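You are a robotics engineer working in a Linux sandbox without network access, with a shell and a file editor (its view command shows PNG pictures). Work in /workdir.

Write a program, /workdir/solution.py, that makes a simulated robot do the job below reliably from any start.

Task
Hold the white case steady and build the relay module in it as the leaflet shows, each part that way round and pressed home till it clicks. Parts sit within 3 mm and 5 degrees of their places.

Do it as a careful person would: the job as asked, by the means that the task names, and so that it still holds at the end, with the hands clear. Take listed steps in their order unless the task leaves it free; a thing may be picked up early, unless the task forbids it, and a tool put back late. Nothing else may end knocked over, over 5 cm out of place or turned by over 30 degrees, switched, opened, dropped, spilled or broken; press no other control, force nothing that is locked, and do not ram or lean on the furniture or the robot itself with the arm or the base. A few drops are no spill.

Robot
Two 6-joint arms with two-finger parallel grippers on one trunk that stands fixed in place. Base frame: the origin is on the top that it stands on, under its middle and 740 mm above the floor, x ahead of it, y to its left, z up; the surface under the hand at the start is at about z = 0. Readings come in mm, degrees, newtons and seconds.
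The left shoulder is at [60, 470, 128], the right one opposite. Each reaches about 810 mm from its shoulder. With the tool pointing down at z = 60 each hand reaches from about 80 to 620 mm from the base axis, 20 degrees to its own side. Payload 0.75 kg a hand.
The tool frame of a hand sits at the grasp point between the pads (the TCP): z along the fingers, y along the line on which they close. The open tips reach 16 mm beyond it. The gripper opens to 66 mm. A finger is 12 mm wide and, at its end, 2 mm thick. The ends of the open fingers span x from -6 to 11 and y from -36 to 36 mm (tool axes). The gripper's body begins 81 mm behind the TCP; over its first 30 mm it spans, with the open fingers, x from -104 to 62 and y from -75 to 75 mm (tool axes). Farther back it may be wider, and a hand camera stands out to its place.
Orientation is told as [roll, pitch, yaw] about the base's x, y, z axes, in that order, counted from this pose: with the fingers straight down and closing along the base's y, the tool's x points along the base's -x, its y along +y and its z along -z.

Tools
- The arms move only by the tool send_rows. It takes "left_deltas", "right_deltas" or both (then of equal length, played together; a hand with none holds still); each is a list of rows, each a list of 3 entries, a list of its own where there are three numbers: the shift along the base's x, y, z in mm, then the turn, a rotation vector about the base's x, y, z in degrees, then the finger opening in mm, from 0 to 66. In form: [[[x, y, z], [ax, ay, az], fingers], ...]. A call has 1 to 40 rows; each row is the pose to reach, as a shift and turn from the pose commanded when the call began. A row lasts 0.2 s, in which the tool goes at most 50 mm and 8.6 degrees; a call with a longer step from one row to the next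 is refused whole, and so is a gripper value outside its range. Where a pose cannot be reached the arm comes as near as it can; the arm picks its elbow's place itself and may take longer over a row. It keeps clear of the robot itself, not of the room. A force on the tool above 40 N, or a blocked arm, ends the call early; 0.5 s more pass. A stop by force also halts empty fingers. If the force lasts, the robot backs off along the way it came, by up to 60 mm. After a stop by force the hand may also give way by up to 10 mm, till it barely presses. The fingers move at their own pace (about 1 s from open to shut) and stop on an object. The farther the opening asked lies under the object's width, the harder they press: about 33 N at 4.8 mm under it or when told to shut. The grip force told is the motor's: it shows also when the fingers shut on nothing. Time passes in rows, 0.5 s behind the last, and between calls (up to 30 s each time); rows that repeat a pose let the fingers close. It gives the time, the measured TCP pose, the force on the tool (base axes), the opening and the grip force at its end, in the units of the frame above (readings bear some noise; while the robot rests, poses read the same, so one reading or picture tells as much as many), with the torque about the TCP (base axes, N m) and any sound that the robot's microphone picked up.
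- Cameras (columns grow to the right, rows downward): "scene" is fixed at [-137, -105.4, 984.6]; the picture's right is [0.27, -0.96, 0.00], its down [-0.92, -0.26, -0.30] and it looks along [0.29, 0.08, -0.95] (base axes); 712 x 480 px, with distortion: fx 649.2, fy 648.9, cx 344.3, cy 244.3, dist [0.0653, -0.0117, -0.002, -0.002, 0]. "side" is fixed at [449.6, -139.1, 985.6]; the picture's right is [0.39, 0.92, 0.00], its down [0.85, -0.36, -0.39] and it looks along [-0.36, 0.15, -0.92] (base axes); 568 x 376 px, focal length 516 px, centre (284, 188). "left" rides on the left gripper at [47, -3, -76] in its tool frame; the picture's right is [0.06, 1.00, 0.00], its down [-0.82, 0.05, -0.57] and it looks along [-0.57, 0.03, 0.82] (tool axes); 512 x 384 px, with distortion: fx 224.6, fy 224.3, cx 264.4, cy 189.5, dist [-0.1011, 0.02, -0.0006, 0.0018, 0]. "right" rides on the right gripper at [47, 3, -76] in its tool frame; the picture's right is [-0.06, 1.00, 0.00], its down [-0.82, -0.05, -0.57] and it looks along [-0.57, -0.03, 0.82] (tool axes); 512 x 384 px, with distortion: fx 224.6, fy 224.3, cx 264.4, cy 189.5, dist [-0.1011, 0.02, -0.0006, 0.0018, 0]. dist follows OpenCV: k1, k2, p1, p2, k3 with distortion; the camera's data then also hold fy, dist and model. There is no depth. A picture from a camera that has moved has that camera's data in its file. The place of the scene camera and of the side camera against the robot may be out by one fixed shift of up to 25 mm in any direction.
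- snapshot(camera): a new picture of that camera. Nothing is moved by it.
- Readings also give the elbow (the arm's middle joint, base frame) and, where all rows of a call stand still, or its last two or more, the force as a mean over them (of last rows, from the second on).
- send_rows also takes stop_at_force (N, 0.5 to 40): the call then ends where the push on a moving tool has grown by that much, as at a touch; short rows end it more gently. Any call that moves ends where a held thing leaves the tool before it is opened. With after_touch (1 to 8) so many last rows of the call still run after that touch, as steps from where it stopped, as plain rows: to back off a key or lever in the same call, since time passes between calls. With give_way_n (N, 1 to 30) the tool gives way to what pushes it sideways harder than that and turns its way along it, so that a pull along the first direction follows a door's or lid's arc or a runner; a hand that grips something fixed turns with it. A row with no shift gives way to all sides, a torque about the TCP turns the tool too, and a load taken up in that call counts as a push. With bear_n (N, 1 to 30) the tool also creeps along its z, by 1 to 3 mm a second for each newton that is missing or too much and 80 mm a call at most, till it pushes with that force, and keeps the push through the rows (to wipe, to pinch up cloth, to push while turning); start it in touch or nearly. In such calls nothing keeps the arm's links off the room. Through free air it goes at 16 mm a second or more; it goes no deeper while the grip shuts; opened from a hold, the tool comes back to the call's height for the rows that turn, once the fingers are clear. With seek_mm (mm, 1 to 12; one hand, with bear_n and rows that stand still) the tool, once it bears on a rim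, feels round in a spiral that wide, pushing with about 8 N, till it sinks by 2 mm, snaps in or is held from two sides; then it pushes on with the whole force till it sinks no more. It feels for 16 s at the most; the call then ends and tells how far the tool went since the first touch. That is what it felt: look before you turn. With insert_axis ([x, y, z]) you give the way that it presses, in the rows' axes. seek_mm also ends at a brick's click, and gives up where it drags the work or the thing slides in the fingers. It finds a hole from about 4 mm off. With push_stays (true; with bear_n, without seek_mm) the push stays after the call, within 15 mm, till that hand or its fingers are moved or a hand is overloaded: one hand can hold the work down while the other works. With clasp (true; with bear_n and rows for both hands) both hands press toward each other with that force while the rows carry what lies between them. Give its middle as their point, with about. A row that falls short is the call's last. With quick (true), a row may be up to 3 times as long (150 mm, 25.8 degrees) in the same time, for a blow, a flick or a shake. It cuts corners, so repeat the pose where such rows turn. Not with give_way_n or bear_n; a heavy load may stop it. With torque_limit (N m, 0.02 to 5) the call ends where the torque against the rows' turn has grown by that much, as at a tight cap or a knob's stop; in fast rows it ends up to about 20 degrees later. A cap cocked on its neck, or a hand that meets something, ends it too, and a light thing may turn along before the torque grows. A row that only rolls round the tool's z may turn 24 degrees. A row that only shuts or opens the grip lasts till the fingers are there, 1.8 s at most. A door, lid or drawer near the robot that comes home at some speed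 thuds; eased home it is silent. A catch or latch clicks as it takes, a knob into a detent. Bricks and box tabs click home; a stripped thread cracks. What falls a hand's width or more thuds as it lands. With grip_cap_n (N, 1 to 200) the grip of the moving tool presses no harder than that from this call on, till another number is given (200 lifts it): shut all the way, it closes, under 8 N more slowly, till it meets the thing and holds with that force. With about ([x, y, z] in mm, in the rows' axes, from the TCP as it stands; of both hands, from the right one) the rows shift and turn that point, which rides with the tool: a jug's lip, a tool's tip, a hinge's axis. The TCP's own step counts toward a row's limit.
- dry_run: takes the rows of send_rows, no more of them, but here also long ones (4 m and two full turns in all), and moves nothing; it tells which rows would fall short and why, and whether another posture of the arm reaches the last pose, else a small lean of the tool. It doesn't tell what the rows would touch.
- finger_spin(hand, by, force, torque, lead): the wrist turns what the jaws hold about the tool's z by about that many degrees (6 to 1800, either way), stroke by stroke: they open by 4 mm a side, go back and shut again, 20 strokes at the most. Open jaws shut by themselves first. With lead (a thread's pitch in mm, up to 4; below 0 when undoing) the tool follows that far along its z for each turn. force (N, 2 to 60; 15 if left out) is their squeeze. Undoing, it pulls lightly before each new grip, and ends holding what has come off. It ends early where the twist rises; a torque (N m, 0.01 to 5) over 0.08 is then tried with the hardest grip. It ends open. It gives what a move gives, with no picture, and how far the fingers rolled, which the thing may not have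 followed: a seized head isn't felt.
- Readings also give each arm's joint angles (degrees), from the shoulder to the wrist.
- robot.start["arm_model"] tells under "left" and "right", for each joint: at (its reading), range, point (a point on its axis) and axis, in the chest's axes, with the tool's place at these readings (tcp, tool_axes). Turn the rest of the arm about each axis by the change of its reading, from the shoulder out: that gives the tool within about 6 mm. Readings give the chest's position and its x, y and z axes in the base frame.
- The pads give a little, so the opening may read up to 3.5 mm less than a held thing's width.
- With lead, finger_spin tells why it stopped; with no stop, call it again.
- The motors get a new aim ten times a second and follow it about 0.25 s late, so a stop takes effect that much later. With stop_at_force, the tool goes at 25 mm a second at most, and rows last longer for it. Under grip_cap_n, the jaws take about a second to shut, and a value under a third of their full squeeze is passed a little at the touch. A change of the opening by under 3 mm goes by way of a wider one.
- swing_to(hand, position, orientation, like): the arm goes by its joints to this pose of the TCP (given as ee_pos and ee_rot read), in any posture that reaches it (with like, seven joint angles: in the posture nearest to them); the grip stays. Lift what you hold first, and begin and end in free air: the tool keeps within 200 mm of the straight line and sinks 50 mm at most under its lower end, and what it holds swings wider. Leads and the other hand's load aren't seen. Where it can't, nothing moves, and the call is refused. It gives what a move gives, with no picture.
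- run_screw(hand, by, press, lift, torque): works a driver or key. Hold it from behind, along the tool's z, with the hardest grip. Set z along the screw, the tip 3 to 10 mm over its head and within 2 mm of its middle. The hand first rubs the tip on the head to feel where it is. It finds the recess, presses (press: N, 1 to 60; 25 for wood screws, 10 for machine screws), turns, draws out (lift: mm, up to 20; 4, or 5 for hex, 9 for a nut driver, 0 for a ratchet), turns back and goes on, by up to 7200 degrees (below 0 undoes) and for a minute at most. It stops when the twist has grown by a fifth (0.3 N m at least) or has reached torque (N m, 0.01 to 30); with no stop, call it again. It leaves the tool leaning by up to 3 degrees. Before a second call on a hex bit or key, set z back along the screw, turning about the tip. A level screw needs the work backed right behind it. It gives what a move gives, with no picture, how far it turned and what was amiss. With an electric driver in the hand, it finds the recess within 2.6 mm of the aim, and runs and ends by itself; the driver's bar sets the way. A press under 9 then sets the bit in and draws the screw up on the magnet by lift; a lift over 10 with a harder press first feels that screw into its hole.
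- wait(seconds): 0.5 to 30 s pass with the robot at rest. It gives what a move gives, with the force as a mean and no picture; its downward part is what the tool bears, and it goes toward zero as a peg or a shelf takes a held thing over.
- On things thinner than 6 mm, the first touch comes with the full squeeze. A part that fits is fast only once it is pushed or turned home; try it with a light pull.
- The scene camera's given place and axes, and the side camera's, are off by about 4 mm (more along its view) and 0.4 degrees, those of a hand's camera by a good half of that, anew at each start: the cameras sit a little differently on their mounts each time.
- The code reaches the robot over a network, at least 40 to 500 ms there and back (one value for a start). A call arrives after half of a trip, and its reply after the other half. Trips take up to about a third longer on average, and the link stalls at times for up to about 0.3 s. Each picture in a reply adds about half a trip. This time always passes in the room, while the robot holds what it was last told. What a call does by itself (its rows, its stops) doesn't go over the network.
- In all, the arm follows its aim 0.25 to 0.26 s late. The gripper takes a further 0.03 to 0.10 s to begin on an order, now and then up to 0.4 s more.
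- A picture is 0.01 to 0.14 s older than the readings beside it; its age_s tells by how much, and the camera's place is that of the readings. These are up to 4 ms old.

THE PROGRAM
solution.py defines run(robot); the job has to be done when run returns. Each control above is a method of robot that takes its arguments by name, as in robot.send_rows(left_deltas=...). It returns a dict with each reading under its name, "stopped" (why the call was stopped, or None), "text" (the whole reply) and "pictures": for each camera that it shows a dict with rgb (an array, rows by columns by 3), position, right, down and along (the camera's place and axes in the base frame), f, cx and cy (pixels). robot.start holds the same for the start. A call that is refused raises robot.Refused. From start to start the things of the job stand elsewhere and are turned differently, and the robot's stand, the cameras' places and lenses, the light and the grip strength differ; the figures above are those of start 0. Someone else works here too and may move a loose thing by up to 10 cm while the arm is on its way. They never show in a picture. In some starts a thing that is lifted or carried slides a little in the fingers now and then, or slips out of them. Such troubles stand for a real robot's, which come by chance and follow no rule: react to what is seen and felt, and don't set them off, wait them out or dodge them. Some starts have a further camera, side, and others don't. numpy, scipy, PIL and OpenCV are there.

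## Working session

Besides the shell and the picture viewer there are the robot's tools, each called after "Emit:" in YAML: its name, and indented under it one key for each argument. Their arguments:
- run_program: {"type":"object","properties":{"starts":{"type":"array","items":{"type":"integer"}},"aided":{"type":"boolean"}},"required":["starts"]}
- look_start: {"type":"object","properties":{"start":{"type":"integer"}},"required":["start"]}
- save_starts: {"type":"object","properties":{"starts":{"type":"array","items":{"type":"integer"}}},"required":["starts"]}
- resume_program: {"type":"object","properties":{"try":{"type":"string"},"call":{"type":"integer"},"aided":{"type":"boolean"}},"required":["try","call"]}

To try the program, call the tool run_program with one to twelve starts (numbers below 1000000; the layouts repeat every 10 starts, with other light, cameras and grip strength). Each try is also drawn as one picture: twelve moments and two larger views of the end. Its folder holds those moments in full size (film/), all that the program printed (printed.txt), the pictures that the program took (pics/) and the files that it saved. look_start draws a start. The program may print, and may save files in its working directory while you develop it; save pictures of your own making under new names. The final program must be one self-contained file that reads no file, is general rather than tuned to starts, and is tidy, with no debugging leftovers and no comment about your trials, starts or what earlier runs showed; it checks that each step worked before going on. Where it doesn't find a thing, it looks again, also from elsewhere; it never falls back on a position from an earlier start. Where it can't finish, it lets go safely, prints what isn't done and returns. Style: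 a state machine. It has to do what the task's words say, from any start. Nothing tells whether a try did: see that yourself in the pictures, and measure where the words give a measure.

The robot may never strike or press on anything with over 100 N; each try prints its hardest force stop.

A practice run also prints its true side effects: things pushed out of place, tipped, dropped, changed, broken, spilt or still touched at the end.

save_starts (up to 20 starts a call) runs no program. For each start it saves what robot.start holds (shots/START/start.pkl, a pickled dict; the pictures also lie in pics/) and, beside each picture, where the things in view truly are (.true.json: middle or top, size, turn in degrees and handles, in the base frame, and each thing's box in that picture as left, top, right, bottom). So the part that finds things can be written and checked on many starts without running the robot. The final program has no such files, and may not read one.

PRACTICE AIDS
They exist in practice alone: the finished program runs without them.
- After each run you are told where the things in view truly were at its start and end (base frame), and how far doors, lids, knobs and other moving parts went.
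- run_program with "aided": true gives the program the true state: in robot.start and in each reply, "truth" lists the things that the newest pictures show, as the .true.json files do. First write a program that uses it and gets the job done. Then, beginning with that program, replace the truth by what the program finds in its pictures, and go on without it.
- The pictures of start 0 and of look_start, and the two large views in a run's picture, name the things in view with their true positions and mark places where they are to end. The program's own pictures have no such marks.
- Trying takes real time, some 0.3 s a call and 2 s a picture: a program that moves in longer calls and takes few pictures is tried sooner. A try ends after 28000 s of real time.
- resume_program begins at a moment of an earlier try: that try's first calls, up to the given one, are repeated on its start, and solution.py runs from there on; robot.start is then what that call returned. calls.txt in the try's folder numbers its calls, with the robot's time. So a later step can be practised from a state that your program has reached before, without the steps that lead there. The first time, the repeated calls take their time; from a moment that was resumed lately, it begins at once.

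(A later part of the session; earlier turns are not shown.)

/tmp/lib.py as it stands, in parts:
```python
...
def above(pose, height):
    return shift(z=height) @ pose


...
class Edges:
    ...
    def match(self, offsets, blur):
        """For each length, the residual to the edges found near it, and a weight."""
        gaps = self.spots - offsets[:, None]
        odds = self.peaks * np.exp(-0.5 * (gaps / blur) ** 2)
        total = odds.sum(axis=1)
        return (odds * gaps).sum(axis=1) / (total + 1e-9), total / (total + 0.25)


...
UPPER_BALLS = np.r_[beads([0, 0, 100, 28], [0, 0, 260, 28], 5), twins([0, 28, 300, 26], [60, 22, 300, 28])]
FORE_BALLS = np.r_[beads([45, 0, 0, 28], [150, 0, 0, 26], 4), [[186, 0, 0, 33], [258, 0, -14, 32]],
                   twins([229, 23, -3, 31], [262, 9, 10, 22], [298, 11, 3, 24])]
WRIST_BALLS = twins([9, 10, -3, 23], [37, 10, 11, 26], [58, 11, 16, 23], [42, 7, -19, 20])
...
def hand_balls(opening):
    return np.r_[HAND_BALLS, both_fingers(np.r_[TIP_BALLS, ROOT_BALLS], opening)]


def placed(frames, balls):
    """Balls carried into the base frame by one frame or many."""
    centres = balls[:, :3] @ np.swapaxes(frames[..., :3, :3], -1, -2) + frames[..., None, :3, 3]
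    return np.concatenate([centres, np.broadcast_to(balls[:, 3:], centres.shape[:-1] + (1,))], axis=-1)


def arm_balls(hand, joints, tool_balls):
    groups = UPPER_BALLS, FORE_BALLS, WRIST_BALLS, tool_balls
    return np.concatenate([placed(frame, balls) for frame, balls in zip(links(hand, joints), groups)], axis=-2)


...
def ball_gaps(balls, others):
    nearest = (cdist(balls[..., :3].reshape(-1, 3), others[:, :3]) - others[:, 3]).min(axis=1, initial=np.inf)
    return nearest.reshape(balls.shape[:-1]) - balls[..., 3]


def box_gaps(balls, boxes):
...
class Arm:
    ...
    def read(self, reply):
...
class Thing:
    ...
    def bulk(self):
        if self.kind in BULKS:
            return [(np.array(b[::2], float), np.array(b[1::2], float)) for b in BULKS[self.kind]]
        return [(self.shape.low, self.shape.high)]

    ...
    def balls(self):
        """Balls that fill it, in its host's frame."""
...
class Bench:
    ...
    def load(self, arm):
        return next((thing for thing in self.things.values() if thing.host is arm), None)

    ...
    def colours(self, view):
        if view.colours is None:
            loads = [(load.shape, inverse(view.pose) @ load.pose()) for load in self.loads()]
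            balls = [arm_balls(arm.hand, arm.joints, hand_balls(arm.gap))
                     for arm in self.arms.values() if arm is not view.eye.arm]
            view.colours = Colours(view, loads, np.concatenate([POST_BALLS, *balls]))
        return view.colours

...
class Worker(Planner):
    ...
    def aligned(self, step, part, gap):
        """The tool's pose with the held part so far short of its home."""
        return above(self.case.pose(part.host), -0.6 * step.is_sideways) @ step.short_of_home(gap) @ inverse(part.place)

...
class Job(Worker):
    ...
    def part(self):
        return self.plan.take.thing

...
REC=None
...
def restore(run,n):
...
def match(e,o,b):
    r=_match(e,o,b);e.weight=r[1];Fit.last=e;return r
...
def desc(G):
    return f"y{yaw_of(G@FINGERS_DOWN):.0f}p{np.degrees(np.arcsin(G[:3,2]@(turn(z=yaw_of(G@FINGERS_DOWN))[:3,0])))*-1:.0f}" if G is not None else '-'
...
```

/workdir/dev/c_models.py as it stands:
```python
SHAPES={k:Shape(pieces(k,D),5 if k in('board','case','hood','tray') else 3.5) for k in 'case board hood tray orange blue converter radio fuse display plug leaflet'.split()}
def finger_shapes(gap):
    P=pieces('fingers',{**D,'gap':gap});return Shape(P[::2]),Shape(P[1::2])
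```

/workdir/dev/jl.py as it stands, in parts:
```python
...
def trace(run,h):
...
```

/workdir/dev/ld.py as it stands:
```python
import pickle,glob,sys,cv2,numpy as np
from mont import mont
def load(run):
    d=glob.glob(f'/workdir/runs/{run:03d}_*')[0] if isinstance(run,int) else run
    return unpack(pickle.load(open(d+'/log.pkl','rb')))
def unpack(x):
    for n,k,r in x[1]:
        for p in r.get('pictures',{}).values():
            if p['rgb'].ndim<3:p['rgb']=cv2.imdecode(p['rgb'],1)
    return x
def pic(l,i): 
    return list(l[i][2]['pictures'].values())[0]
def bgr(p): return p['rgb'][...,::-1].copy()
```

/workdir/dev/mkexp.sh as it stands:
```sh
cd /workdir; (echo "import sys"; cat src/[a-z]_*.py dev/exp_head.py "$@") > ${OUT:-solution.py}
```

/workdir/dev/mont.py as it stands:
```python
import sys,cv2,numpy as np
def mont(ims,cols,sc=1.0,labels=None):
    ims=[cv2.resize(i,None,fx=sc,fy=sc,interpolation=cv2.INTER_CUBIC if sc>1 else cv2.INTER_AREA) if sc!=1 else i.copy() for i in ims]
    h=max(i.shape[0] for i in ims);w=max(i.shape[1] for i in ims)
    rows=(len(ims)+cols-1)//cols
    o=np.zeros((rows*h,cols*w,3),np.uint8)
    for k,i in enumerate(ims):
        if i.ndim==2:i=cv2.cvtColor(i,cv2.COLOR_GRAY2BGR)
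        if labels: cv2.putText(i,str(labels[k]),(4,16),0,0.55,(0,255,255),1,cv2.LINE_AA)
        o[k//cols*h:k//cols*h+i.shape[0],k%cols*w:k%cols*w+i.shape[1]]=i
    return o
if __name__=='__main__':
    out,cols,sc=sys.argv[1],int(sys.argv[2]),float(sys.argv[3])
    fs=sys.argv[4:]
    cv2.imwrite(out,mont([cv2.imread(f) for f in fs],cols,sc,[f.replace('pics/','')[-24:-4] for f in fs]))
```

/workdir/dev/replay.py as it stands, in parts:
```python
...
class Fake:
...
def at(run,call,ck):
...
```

View /workdir/v/a.png

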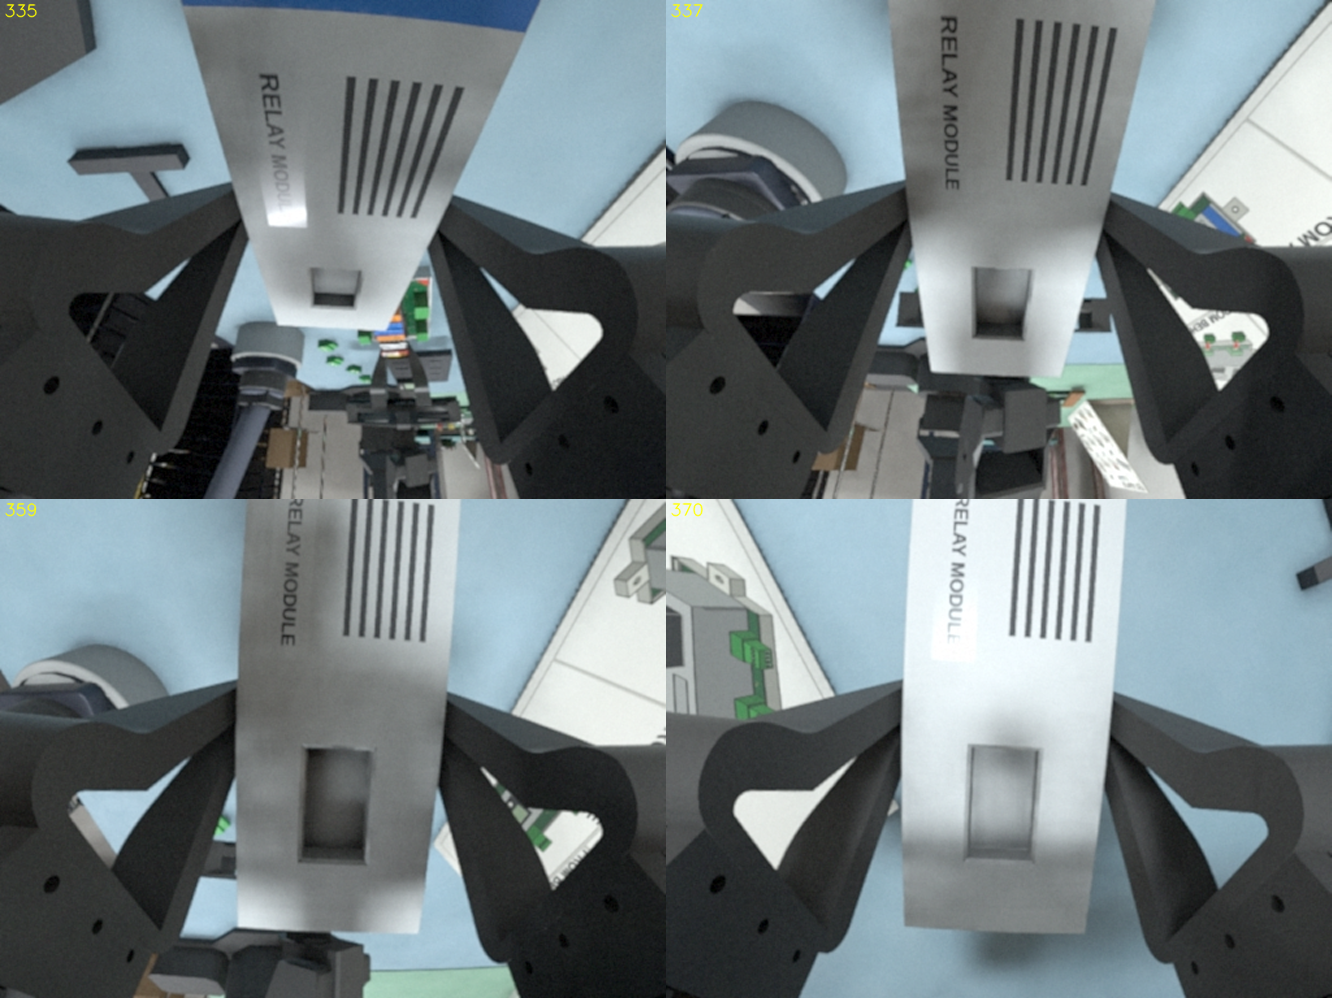

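```bash
cd /workdir; OUT=/tmp/lib.py sh dev/mkexp.sh; cd dev; cat > q.py <<'EOF'
exec(open('replay.py').read())
import re
for d in sorted(glob.glob('/workdir/runs/04[03]_*')):
    run=d.split('/')[-1]
    for l in open(d+'/trace.txt'):
        m=re.match(r'CK (\d+) \(\d+\) ALIGN (hood|board)',l)
        if m:
            ck=int(m[1]);REC=Fake(pickle.load(open(d+'/log.pkl','rb'))[0]);job=restore(run,ck)
            st=job.step;part=job.part;L=job.arms['left'];R=job.arms['right']
            others=arm_balls('right',R.joints,hand_balls(R.gap));out=[]
            for h in (35,20,0):
                pose=above(job.aligned(st,part,st.depth+8),h)
                g=ball_gaps(placed(pose,part.balls()),others).min()
                gb=box_gaps(others,[(pose@part.place,lo,hi) for lo,hi in part.bulk()])
                out.append(f'{g:.0f}/{gb.min():.0f}#{gb.argmin()-len(UPPER_BALLS)-len(FORE_BALLS)-len(WRIST_BALLS)}')
            print(run,ck,m[2],desc(job.plan.take.grasp),desc(job.hold.grasp),out)
EOF
python q.py
```

```text
040_start50 46 board y90p-30 y0p28 ['14/13#35', '11/12#33', '5/6#29']
040_start50 305 hood y0p-0 y0p34 ['6/9#16', '6/9#16', '12/11#16']
040_start51 51 board y90p-12 y180p-54 ['30/31#48', '21/23#46', '9/11#40']
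040_start51 297 hood y0p-12 y180p-54 ['44/44#19', '40/40#34', '29/29#32']
040_start52 54 board y-90p-24 y0p34 ['21/20#51', '17/17#49', '8/9#43']
040_start52 317 hood y0p-0 y0p28 ['-1/2#16', '-1/2#16', '5/4#16']
040_start53 55 board y90p-30 y0p28 ['17/16#35', '14/15#33', '8/9#27']
040_start53 295 hood y0p-36 y180p-28 ['12/13#18', '16/16#36', '11/12#34']
040_start54 67 board y90p-12 y180p-50 ['30/30#32', '22/23#30', '10/12#24']
040_start54 317 hood y0p-18 y180p-45 ['29/28#19', '36/35#50', '26/27#48']
040_start55 45 board y90p-30 y0p28 ['16/15#35', '13/14#33', '7/8#29']
040_start55 328 hood y180p-12 y180p-50 ['32/32#19', '34/33#50', '24/24#48']
040_start56 47 board y90p-30 y0p28 ['18/17#35', '15/15#33', '9/10#29']
040_start56 292 hood y0p-0 y0p34 ['13/16#16', '13/16#16', '16/16#16']
040_start57 71 board y-90p-24 y180p-54 ['29/30#48', '20/21#46', '7/9#40']
040_start57 330 hood y0p-36 y180p-28 ['12/13#20', '17/16#36', '11/12#50']
040_start58 48 board y90p-30 y0p28 ['16/14#35', '12/13#33', '6/7#27']
040_start58 298 hood y0p-36 y180p-45 ['27/26#19', '31/30#50', '22/22#48']
040_start59 80 board y90p-36 y180p-45 ['25/26#34', '18/19#46', '9/10#40']
040_start59 323 hood y180p-0 y180p-45 ['27/26#19', '34/33#50', '25/25#34']
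043_start60 43 board y90p-36 y180p-45 ['25/25#50', '18/19#48', '8/9#42']
043_start60 287 hood y0p-18 y180p-45 ['28/26#19', '33/32#34', '24/24#34']
043_start61 96 board y90p-6 y180p-54 ['29/30#48', '20/22#46', '8/10#40']
043_start61 372 hood y0p-12 y180p-54 ['45/45#19', '42/41#50', '31/30#48']
043_start62 94 board y-90p-30 y0p28 ['15/13#35', '12/12#33', '5/6#27']
043_start62 346 hood y0p-0 y0p28 ['1/3#16', '1/3#16', '6/5#16']
043_start63 73 board y90p-30 y0p28 ['16/16#35', '13/14#33', '8/9#43']
043_start63 311 hood y0p-18 y0p22 ['-10/-8#16', '-10/-8#16', '-3/-4#16']
043_start64 43 board y90p-12 y180p-50 ['29/30#48', '22/23#46', '11/12#38']
043_start64 313 hood y0p-18 y180p-45 ['31/30#19', '35/34#50', '26/26#48']
043_start65 43 board y90p-30 y0p28 ['17/15#51', '14/14#49', '7/8#45']
043_start65 288 hood y180p-12 y180p-50 ['36/35#21', '36/35#50', '26/26#48']
043_start66 64 board y90p-30 y0p28 ['16/15#51', '13/13#49', '7/8#43']
043_start66 338 hood y0p-0 y0p34 ['5/8#16', '5/8#16', '12/11#16']
043_start67 79 board y-90p-30 y0p28 ['21/20#35', '19/19#33', '13/14#29']
043_start67 335 hood y0p-18 y0p22 ['-13/-11#16', '-14/-11#16', '-3/-3#16']
043_start67 357 hood y0p3 y0p34 ['9/11#16', '9/11#16', '13/12#16']
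043_start67 401 hood y180p-0 y0p28 ['0/3#16', '0/3#16', '7/7#16']
043_start68 58 board y90p-30 y0p28 ['21/20#35', '19/19#33', '13/14#29']
043_start68 285 hood y0p-36 y180p-45 ['30/29#19', '35/34#50', '26/26#48']
```

```bash
cd /workdir; grep "rate.*case" runs/043_start61/trace.txt | awk '$2<66' | sort -k6,6 -r | head -24; cd dev; cat > q.py <<'EOF'
exec(open('replay.py').read())
VERBOSE=0
def maps(job,v):
    M=job.colours(v).maps;pal=np.array([(178,154,122),(255,255,255),(40,40,40),(60,200,60),(200,60,20),(40,40,220),(40,140,255),(40,220,220)],float)
    im=np.clip(np.maximum(M,0)@pal,0,255);im[M[...,0]<0]=(120,0,120);return im.astype(np.uint8)
ims=[]
for run,call in (('043_start69',11),('043_start61',11),('043_start61',13)):
    job,v=at(run,call,(run,6));ims+=[v.rgb[...,::-1].astype(np.uint8),maps(job,v)]
job,v=at('043_start61',7,('043_start61',6));ims+=[v.rgb[...,::-1].astype(np.uint8),maps(job,v)]
job,v=at('043_start62',7,('043_start62',6));ims+=[v.rgb[...,::-1].astype(np.uint8),maps(job,v)]
cv2.imwrite('/workdir/v/a.png',mont([cv2.resize(i,(512,384)) for i in ims],4,1,list(range(10))))
EOF
python q.py
```

```text
   rate 59 left case q 0.61 sup 0.72 at [118.  16.  -5.] -92 tilt 0.4
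   rate 55 scene case q 0.56 sup 0.62 at [115.  18.  -0.] -93 tilt 0.3
   rate 59 left case q 0.55 sup 0.71 at [119.  18.  -2.] 88 tilt 2.6
   rate 55 scene case q 0.37 sup 0.59 at [115.  18.   1.] 87 tilt 0.6
   rate 21 left case q 0.34 sup 0.49 at [119.  -9.   1.] -92 tilt 3.1
   rate 21 left case q 0.28 sup 0.44 at [118.  -7.   3.] 85 tilt 4.9
   rate 19 left case q 0.24 sup 0.39 at [247. 160.  -2.] 121 tilt 2.4
   rate 23 right case q 0.19 sup 0.29 at [142. -16.   1.] -180 tilt 1.2
   rate 47 left case q 0.18 sup 0.27 at [251. 162.  -6.] 113 tilt 3.3
   rate 23 right case q 0.18 sup 0.26 at [ 76. -13.   0.] 1 tilt 2.8
   rate 9 scene case q 0.15 sup 0.20 at [89. 32.  1.] 46 tilt 0.4
   rate 43 left case q 0.15 sup 0.22 at [159.  44. -10.] 169 tilt 0.9
   rate 43 left case q 0.14 sup 0.19 at [248. 171.  -4.] 109 tilt 1.2
   rate 21 left case q 0.14 sup 0.24 at [107.  20.   8.] 73 tilt 1.8
   rate 19 left case q 0.14 sup 0.37 at [248. 163.  -0.] -58 tilt 2.0
   rate 9 scene case q 0.13 sup 0.22 at [40. -7. -1.] -9 tilt 0.5
   rate 57 left case q 0.13 sup 0.22 at [108.  32.  -7.] 73 tilt 1.6
   rate 27 right case q 0.13 sup 0.20 at [  95. -413.    1.] 165 tilt 0.9
   rate 15 left case q 0.13 sup 0.20 at [96. 35.  4.] 46 tilt 1.3
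   rate 57 left case q 0.11 sup 0.20 at [153. -17.   3.] 178 tilt 1.8
   rate 57 left case q 0.11 sup 0.15 at [ 89. -16.  -5.] -18 tilt 1.1
   rate 25 left case q 0.11 sup 0.22 at [-20.  32.   5.] 139 tilt 2.2
   rate 25 left case q 0.11 sup 0.16 at [156.  58.   6.] -178 tilt 1.7
   rate 21 left case q 0.11 sup 0.26 at [-45.  -3.  -6.] -12 tilt 0.4
```

View /workdir/v/a.png

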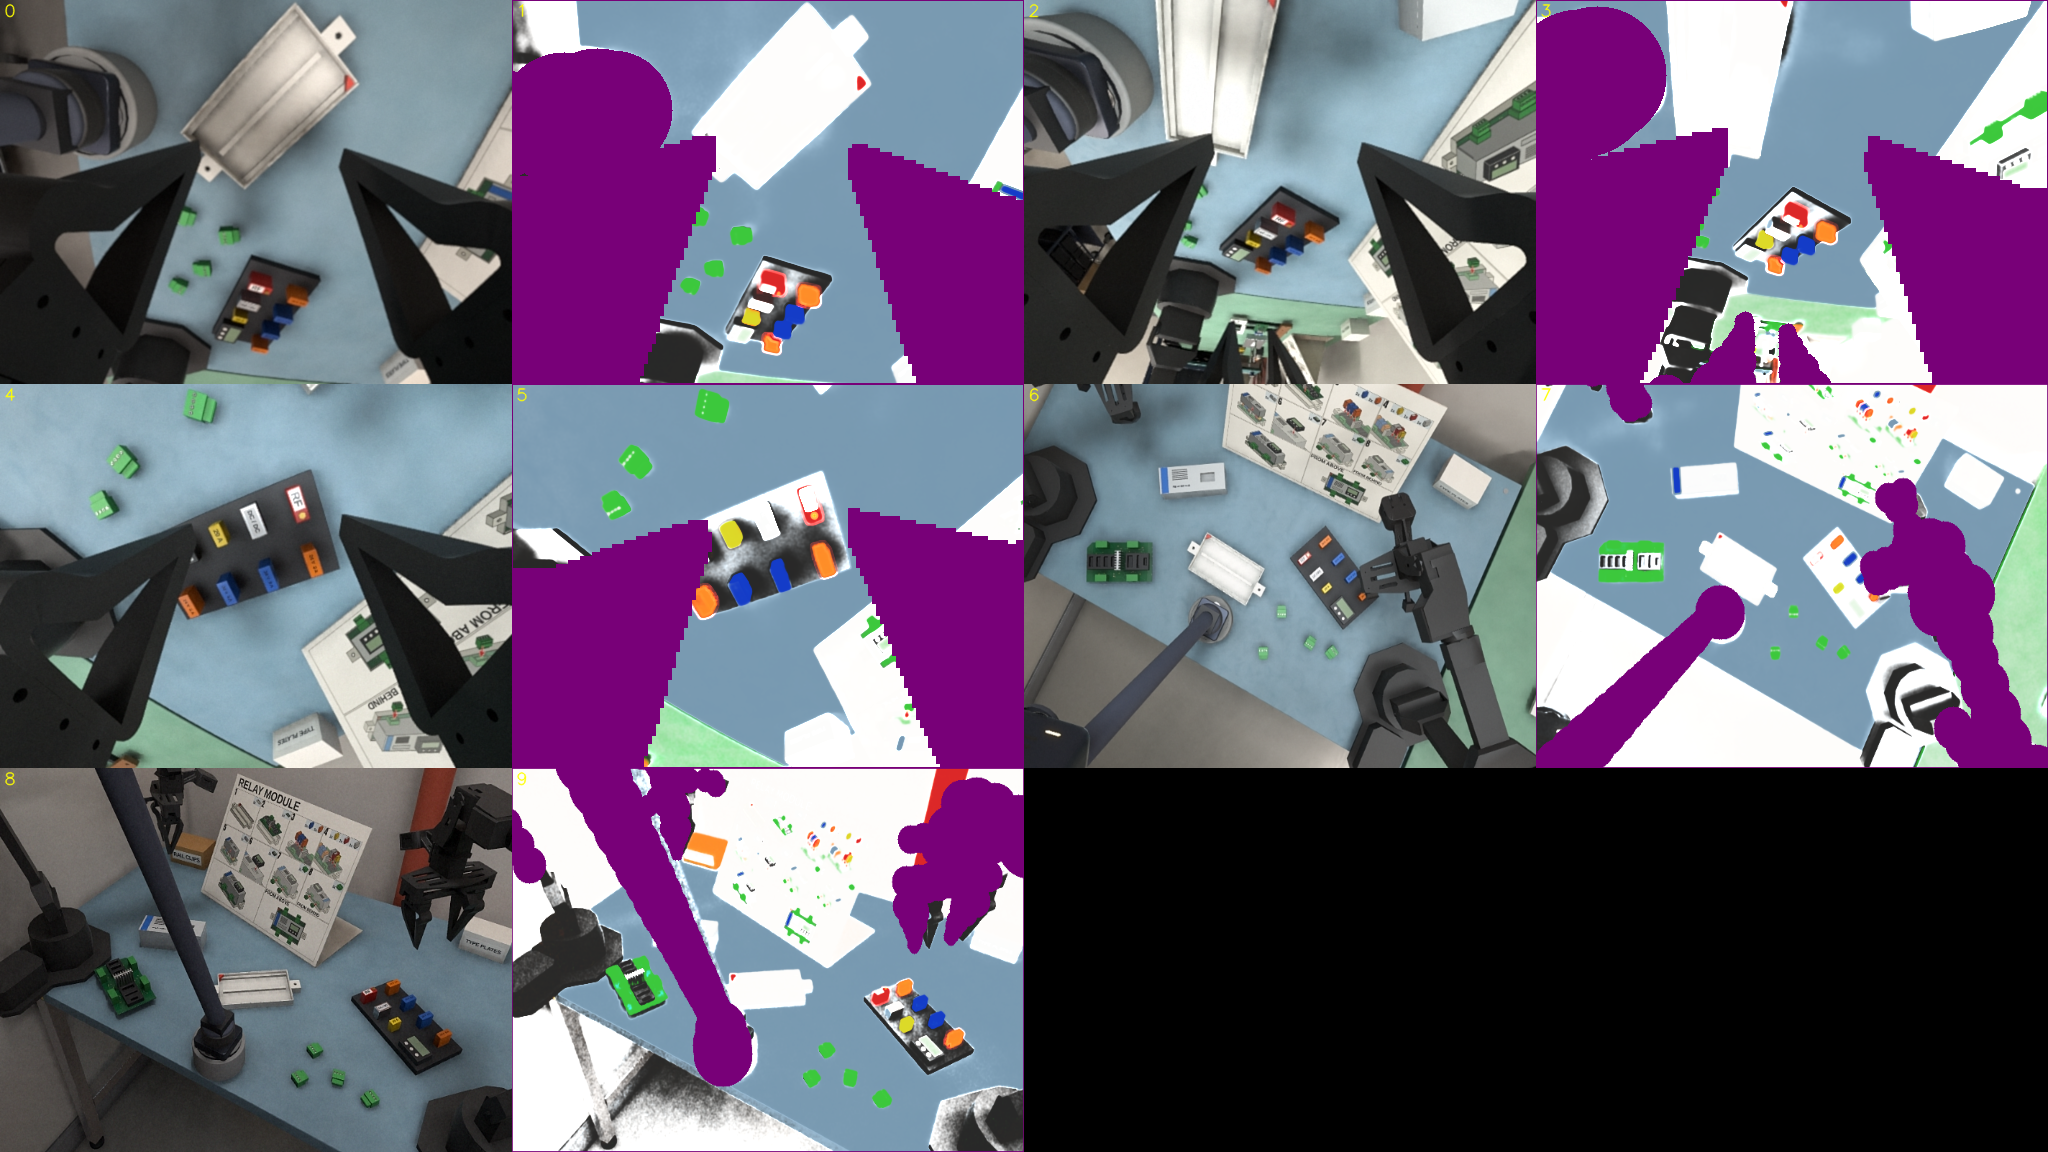

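```bash
cd /workdir/dev; cat plan_lib.py; cat search_test.py | head -40; ls ../shots/3 ../shots/3/pics; grep -c . ../runs/040_start50/trace.txt; grep -m3 "^CK" ../runs/040_start50/trace.txt
```

```text
import pickle,glob,json,time,sys
exec(open('/tmp/lib.py').read())
def all_truth(st):
    T={}
    for f in glob.glob(f'/workdir/shots/{st}/pics/*.true.json')+glob.glob(f'/workdir/shots/{st+10}/pics/*.true.json'):
        for t in json.load(open(f))['things']:
            if not any(u['name']==t['name'] and norm(np.subtract(u['centre'],t['centre']))<8 for u in T.values()):T[len(T)]=t
    return list(T.values())
class R:pass
def desc(G):
    return f"y{yaw_of(G@FINGERS_DOWN):.0f}p{np.degrees(np.arcsin(G[:3,2]@(turn(z=yaw_of(G@FINGERS_DOWN))[:3,0])))*-1:.0f}" if G is not None else '-'
def mk(st):
    r=R();r.start=pickle.load(open(f'/workdir/shots/{st}/start.pkl','rb'));job=Job(r);from_truth(job,all_truth(st));return job
def plan_all(job,first=10,last=14):
    out=[];sc=[]
    for k,step in enumerate(STEPS[:last]):
        if k<first:job.things[step.name].put(job.case,step.home);continue
        parts=[job.things[step.name]] if step.name in job.things else [t for t in job.plugs if t.host is None]
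        takes=sorted([o for p in parts for o in job.takes(step,p)],key=lambda o:-o.score);holds=job.holds(step)
        P=job.paired(takes,holds);sc.append(P.score)
        if P.take:out.append(f"{P.score:.0f}({P.take.score:.0f},{P.hold.score:.0f},{ball_gaps(P.take.balls,P.hold.balls).min():.0f}) {desc(P.take.grasp)} H{desc(P.hold.grasp)}@{P.hold.grasp[0,3]-step.home[0,3]:.0f}")
        else:out.append(f'none({len(takes)},{len(holds)})')
        (P.take.thing if P.take else parts[0]).put(job.case,step.home)
    return sc,' | '.join(out)
import pickle,glob,json,time,sys
exec(open('/tmp/lib.py').read())
from mont import mont
def all_truth(st):
    T={}
    for f in glob.glob(f'/workdir/shots/{st}/pics/*.true.json')+glob.glob(f'/workdir/shots/{(st+10)%20}/pics/*.true.json'):
        for t in json.load(open(f))['things']:
            if not any(u['name']==t['name'] and norm(np.subtract(u['centre'],t['centre']))<8 for u in T.values()):T[len(T)]=t
    return list(T.values())
class R:pass
def job_of(st):
    r=R();r.start=pickle.load(open(f'/workdir/shots/{st}/start.pkl','rb'));job=Job(r);from_truth(job,all_truth(st));return r,job
if __name__=='__main__':
  for st in map(int,sys.argv[1:]):
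    r,job=job_of(st)
    for cam in('scene','side'):
        if cam not in r.start['pictures']:continue
        v=View(r.start['pictures'][cam]);t0=time.time();C=Colours(v,(),np.concatenate([POST_BALLS,BASE_BALLS]+[arm_balls(h,a.joints,hand_balls(66)) for h,a in job.arms.items()]));out=[]
        for k in('case','board','hood','tray','leaflet'):
            th=job.things[k];P=th.pose();G=job.group(th)
            c=candidates(C,G,shift(z=REST_HEIGHT.get(k,0)),(150,0) if k!='leaflet' else (450,0),(220,380) if k!='leaflet' else (170,220),np.arange(0,360,12.) if k!='leaflet' else np.arange(-132,-47,6.),3)
            e=[step_between(P,p) for s,p in c]
            out.append(f"{k[:4]} "+(f"{c[0][0]:.2f}/{c[1][0]:.2f} {e[0][0]:.0f},{e[0][1]:.0f},{e[0][5]:.0f}" if c else '-'))
        print(st,cam,' | '.join(out),f'{time.time()-t0:.1f}s',flush=True)
../shots/3:
pics
start.pkl

../shots/3/pics:
000_left.json
000_left.png
000_left.true.json
000_right.json
000_right.png
000_right.true.json
000_scene.json
000_scene.png
000_scene.true.json
000_side.json
000_side.png
000_side.true.json
644
CK 8 (8) FIND board 10s
CK 22 (22) CHOOSE board 129s
CK 22 (22) HOLD board 129s
```

```bash
cd /workdir; ls; wc -l src/*
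```

```text
__pycache__
dev
old
pics
runs
shots
solution.py
src
start0
v
    90 src/a_geom.py
   106 src/b_solid.py
    94 src/c_models.py
   199 src/d_view.py
   139 src/d_wsearch.py
   237 src/e_kin.py
   252 src/f_arm.py
   148 src/g_things.py
   106 src/g_world.py
   298 src/h_job.py
   278 src/i_plan.py
   200 src/j_work.py
   243 src/k_job.py
  2390 total
```

```bash
cd /workdir; cat src/a_geom.py src/b_solid.py src/c_models.py
```

```text
"""Builds the relay module in the white case with two arms.

Every thing has a solid model. It is found by its colours and measured by fitting its edges to a hand camera's
picture, so that parts are lined up with the case as that camera sees both, whatever the joints read. For each step
of the leaflet, a planner picks a grasp for the part and a hold for the other hand on one of the case's ears. A part
counts as home when it has clicked and is seen in its place. The state machine is the class Job, at the end.
"""

import itertools
from contextlib import contextmanager
from dataclasses import dataclass
from enum import Enum

import cv2
import numpy as np
from scipy.spatial import ConvexHull, cKDTree
from scipy.spatial.distance import cdist
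from scipy.spatial.transform import Rotation

# ----------------------------------------------------------------------------
# Poses: 4 x 4 matrices in mm; angles in degrees.
# ----------------------------------------------------------------------------


def shift(x=0.0, y=0.0, z=0.0):
    pose = np.eye(4)
    pose[:3, 3] = x, y, z
    return pose


def turn(x=0.0, y=0.0, z=0.0):
    pose = np.eye(4)
    pose[:3, :3] = cv2.Rodrigues(np.radians([float(x), float(y), float(z)]))[0]
    return pose


def inverse(pose):
    back = np.eye(4)
    back[:3, :3] = pose[:3, :3].T
    back[:3, 3] = -pose[:3, :3].T @ pose[:3, 3]
    return back


def apply(pose, points):
    return np.asarray(points, float) @ pose[:3, :3].T + pose[:3, 3]


def from_twist(twist):
    """The pose of a shift and a rotation vector, given as six numbers."""
    return shift(*twist[:3]) @ turn(*twist[3:])


def to_twist(pose):
    return np.r_[pose[:3, 3], Rotation.from_matrix(pose[:3, :3]).as_rotvec(degrees=True)]


def step_between(start, end):
    """Shift and turn from one pose to another, in the axes they are given in."""
    angles = Rotation.from_matrix(end[:3, :3] @ start[:3, :3].T).as_rotvec(degrees=True)
    return np.r_[end[:3, 3] - start[:3, 3], angles]


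def stepped(pose, step):
    return shift(*(pose[:3, 3] + step[:3])) @ turn(*step[3:]) @ shift(*-pose[:3, 3]) @ pose


def yaw_of(pose):
    return np.degrees(np.arctan2(pose[1, 0], pose[0, 0]))


def wrapped(angle):
    return (angle + 180) % 360 - 180


def upright(x, y, z, yaw):
    return shift(x, y, z) @ turn(z=yaw)


def above(pose, height):
    return shift(z=height) @ pose


def norm(vector):
    return float(np.linalg.norm(vector))


def unit(vectors):
    return vectors / np.maximum(np.linalg.norm(vectors, axis=-1, keepdims=True), 1e-9)


# ----------------------------------------------------------------------------
# Solid models: convex pieces with a colour each, which rays can be cast at.
# ----------------------------------------------------------------------------

COLOURS = {
    'table': (122, 154, 178), 'white': (228, 228, 226), 'key': (222, 70, 56),
    'pcb': (44, 106, 62), 'header': (74, 160, 80), 'socket': (60, 58, 62),
    'hole': (30, 30, 32), 'fins': (215, 215, 220), 'hood': (184, 186, 192),
    'band': (44, 96, 186), 'ink': (55, 55, 58), 'tray': (62, 61, 66),
    'orange': (226, 122, 38), 'blue': (44, 86, 180), 'silver': (175, 176, 182),
    'red': (170, 40, 36), 'yellow': (216, 184, 40), 'label': (225, 225, 228),
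    'gold': (200, 160, 70), 'black': (48, 47, 52), 'screen': (150, 178, 145),
    'plug': (74, 165, 84), 'screw': (150, 150, 150), 'finger': (30, 31, 33),
}
NAMES = list(COLOURS)
PALETTE = np.array([COLOURS[name] for name in NAMES], np.float32)
SIDE_SHADE = 0.62
MAX_PLANES = 12


def prism(outline, z0, z1, colour):
    """A convex, counter-clockwise outline raised from z0 to z1."""
    outline = np.array(outline, float)
    after = np.roll(outline, -1, axis=0)
    normals = (after - outline)[:, ::-1] * [1, -1]
    normals /= np.linalg.norm(normals, axis=1, keepdims=True)
    planes = [[0, 0, 1, z1], [0, 0, -1, -z0]]
    planes += [[n[0], n[1], 0, n @ p] for n, p in zip(normals, outline)]
    edges = [[[*p, z1], [*q, z1]] for p, q in zip(outline, after)]
    if z1 - z0 > 0.5:
        edges += [[[*p, z0], [*q, z0]] for p, q in zip(outline, after)]
        edges += [[[*p, z0], [*p, z1]] for p in outline]
    return np.array(planes, float), np.array(edges, float), colour


def box(x0, x1, y0, y1, z0, z1, colour):
    (x0, x1), (y0, y1) = sorted((x0, x1)), sorted((y0, y1))
    return prism([(x0, y0), (x1, y0), (x1, y1), (x0, y1)], z0, z1, colour)


def patch(x0, x1, y0, y1, z, colour):
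    return box(x0, x1, y0, y1, z, z + 0.05, colour)


def dot(x, y, radius, z, colour):
    angles = np.radians(np.arange(8) * 45 + 22.5)
    return prism(np.c_[x + radius * np.cos(angles), y + radius * np.sin(angles)], z, z + 0.05, colour)


def loft(first, second, colour):
    """The convex body between two rings of as many corners."""
    first, second = np.array(first, float), np.array(second, float)
    planes = np.unique((ConvexHull(np.r_[first, second]).equations * [1, 1, 1, -1]).round(5), axis=0)
    edges = np.stack([np.r_[first, second, first],
                      np.r_[np.roll(first, 1, axis=0), np.roll(second, 1, axis=0), second]], axis=1)
    return planes, edges, colour


class Shape:
    """Convex pieces, with their edges cut into short lengths."""

    def __init__(self, pieces, spacing=5.0):
        self.planes = np.zeros((len(pieces), MAX_PLANES, 4), np.float32)
        self.planes[:, :, 3] = 1
        for k, (planes, _, _) in enumerate(pieces):
            self.planes[k, :len(planes)] = planes
        self.colours = np.array([NAMES.index(colour) for _, _, colour in pieces])
        edges = np.concatenate([edges for _, edges, _ in pieces])
        spans = edges[:, 1] - edges[:, 0]
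        counts = np.maximum(1, np.round(np.linalg.norm(spans, axis=1) / spacing)).astype(int)
        edge_of = np.repeat(np.arange(len(counts)), counts)
        along = np.concatenate([(np.arange(n) + 0.5) / n for n in counts])
        self.points = edges[edge_of, 0] + spans[edge_of] * along[:, None]
        self.halves = (spans / counts[:, None] / 2)[edge_of]
        self.low, self.high = edges.min(axis=(0, 1)), edges.max(axis=(0, 1))
        self.middle = (self.low + self.high) / 2


def cast(bodies, origin, rays):
    """First hits of rays on (shape, pose) pairs: depth, colour number and normal."""
    depth = np.full(len(rays), np.inf, np.float32)
    colour = np.full(len(rays), NAMES.index('table'))
    normal = np.zeros((len(rays), 3), np.float32)
    for shape, pose in bodies:
        start = apply(inverse(pose), origin).astype(np.float32)
        local = (rays @ pose[:3, :3]).astype(np.float32) + np.float32(1e-9)
        low, high = (shape.low - 0.1 - start) / local, (shape.high + 0.1 - start) / local
        near = np.flatnonzero(np.minimum(low, high).max(axis=1) < np.maximum(low, high).min(axis=1))
        if not len(near):
            continue
        planes = shape.planes.transpose(1, 0, 2)
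        slope = planes[:, :, :3] @ local[near].T + np.float32(1e-12)
        reach = (planes[:, :, 3] - planes[:, :, :3] @ start)[:, :, None] / slope
        entries = np.where(slope < 0, reach, -np.inf)
        enter, leave = entries.max(axis=0), np.where(slope > 0, reach, np.inf).min(axis=0)
        enter = np.where((enter < leave) & (enter > 0), enter, np.inf)
        piece, index = enter.argmin(axis=0), np.arange(len(near))
        closer = enter[piece, index] < depth[near]
        piece, index = piece[closer], index[closer]
        face = entries[:, piece, index].argmax(axis=0)
        depth[near[index]] = enter[piece, index]
        colour[near[index]] = shape.colours[piece]
        normal[near[index]] = shape.planes[piece, face, :3] @ pose[:3, :3].T
    return depth, colour, normal


# ----------------------------------------------------------------------------
# The models. A thing's x is along the case, away from the red corner; its y
# points to the back; its z is up from its underside.
# ----------------------------------------------------------------------------

SIDES = (-1, 1)


def slab(half_x, half_y, z0, z1, colour):
    return box(-half_x, half_x, -half_y, half_y, z0, z1, colour)


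def pocketed(x0, x1, half_y, z0, z1, floor, pockets, colour):
    """A block with pockets, each given by its middle's x, its half width and its half length."""
    pieces = []
    for x, width, length in pockets:
        pieces += [box(x0, x - width, -half_y, half_y, z0, z1, colour),
                   box(x - width, x + width, -length, length, 0.1, floor, colour)]
        pieces += [box(x - width, x + width, side * length, side * half_y, z0, z1, colour) for side in SIDES]
        x0 = x + width
    return pieces + [box(x0, x1, -half_y, half_y, z0, z1, colour)]


def case_pieces():
    pieces = [slab(77, 42.5, 0, 2.5, 'white'), slab(70.2, 2.8, 2.5, 7.4, 'white'),
              prism([(-77, 42.5), (-77, 31.6), (-66.1, 42.5)], 2.5, 14, 'key')]
    for side in SIDES:
        pieces += [box(-80, 80, side * 42.5, side * 46, 0, 14, 'white'),
                   box(side * 77, side * 80, -42.5, 42.5, 0, 14, 'white'),
                   box(side * 80, side * 102, -12, 12, 0, 14, 'white'), dot(side * 91, 0, 2.9, 14, 'hole'),
                   box(-77.4, 77.4, side * 37.2, side * 42.5, 2.5, 7.4, 'white')]
    return pieces


def board_pieces():
    pieces = [prism([(-76.5, -42.5), (76.5, -42.5), (76.5, 42.5), (-64.5, 42.5), (-76.5, 30.5)], 0, 1.6, 'pcb')]
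    pieces += pocketed(-72.2, -1.7, 16, 1.6, 10.2, 1.7, [(x, 4.5, 10.8) for x in (-63, -46, -29, -12)], 'socket')
    pieces += pocketed(16.4, 71, 18, 1.6, 10.2, 1.7, [(27, 5.5, 13), (46, 2.6, 14.1), (63, 3.4, 8.1)], 'socket')
    pieces += [box(3.85, 7.95, -20, 20, 1.6, 31.7, 'fins')]
    pieces += [box(-1.05, 12.85, y - 0.6, y + 0.6, 1.6, 31.7, 'fins') for y in np.linspace(-19.4, 19.4, 8)]
    for x, side in itertools.product((-36, 36), SIDES):
        back, mouth = side * 34, side * 42.5
        pieces += [box(x - 12.9, x + 12.9, side * 28.6, back, 1.6, 20.5, 'header')]
        pieces += [box(x - 12.9, x + 12.9, back, mouth, *heights, 'header') for heights in ((1.6, 11.4), (18, 20.5))]
        pieces += [box(x + way * 10.2, x + way * 12.9, back, mouth, 11.4, 18, 'header') for way in SIDES]
    return pieces


def hood_pieces():
    return (pocketed(-76.3, 76.3, 27.8, 0, 48, 40, [(36.1, 16.4, 9.7)], 'hood')
            + [patch(-71.8, -55.9, -27.7, 27.7, 48, 'band')]
            + [patch(-46, -10, y - 0.95, y + 0.95, 48, 'ink') for y in range(0, 24, 4)])


def module_pieces(body, foot, colour):
    """A part that stands on a black foot."""
    return [slab(body[0], body[1], 7, body[2], colour), slab(*foot, 0, 7, 'black')]


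def plug_pieces():
    poles = np.linspace(-7.7, 7.7, 4)
    return ([box(-11, 11, -12.9, 4.8, 0, 12.8, 'plug'), box(-9.6, 9.6, 4.8, 12.9, 3, 9.8, 'plug')]
            + [dot(x, -6.3, 1.9, 12.8, 'screw') for x in poles]
            + [box(x - 1.6, x + 1.6, -12.95, -12.9, 3.5, 8, 'hole') for x in poles])


def finger_shapes(gap):
    """Both fingers' blades, and their roots, in the tool's frame."""
    tip = [(8.4, 0, 15.8), (-1.8, 0, 16.2), (-1.8, 0.9, 16.2), (8.4, 0.9, 15.8)]
    heel = [(21, 4, -52), (-25.4, 6.3, -52), (-15, 31.6, -52), (21.6, 31.6, -52)]
    root = [(-25, -50), (18, -40), (27, -48), (29, -60), (20, -80), (-25, -80)]
    inner, outer = ([(x, y, z) for x, z in root] for y in (6, 45))
    return [Shape([loft(*(np.add(rings, [0, gap / 2, 0]) * [1, side, 1]), 'finger') for side in SIDES])
            for rings in ([tip, heel], [inner, outer])]


SHEET = np.array([(-210, -96, 0), (210, -96, 0), (210, 45, 265), (-210, 45, 265)])
SHAPES = {
    'case': Shape(case_pieces()),
    'board': Shape(board_pieces()),
    'hood': Shape(hood_pieces()),
    'tray': Shape([slab(100, 55, 0, 12, 'tray')]),
    'leaflet': Shape([loft(SHEET, SHEET + [0, 2, 0], 'white')], 3.5),
    'orange': Shape(module_pieces((6.25, 14.4, 31.5), (4.1, 10.4), 'orange'), 3.5),
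    'blue': Shape(module_pieces((6.25, 14.4, 31.5), (4.1, 10.4), 'blue'), 3.5),
    'fuse': Shape(module_pieces((6, 11, 27.5), (3.2, 7.6), 'yellow'), 3.5),
    'converter': Shape(module_pieces((7.9, 15.9, 28.5), (5.5, 13), 'silver')
                       + [patch(-6, 6, -14, 14, 28.5, 'label')], 3.5),
    'radio': Shape(module_pieces((5.9, 15.8, 31.5), (2.2, 13.5), 'red')
                   + [patch(-5.6, 5.6, -14.9, 4.8, 31.5, 'label'), dot(0, 10.3, 3, 32, 'gold')], 3.5),
    'display': Shape(module_pieces((25.4, 18.7, 19), (16, 9.5), 'black') + [patch(-21, 21, -3, 15, 19, 'screen')]
                     + [dot(x, -10.8, 3.5, 19.5, 'label') for x in (-14, 0, 14)], 3.5),
    'plug': Shape(plug_pieces(), 3.5),
}
```

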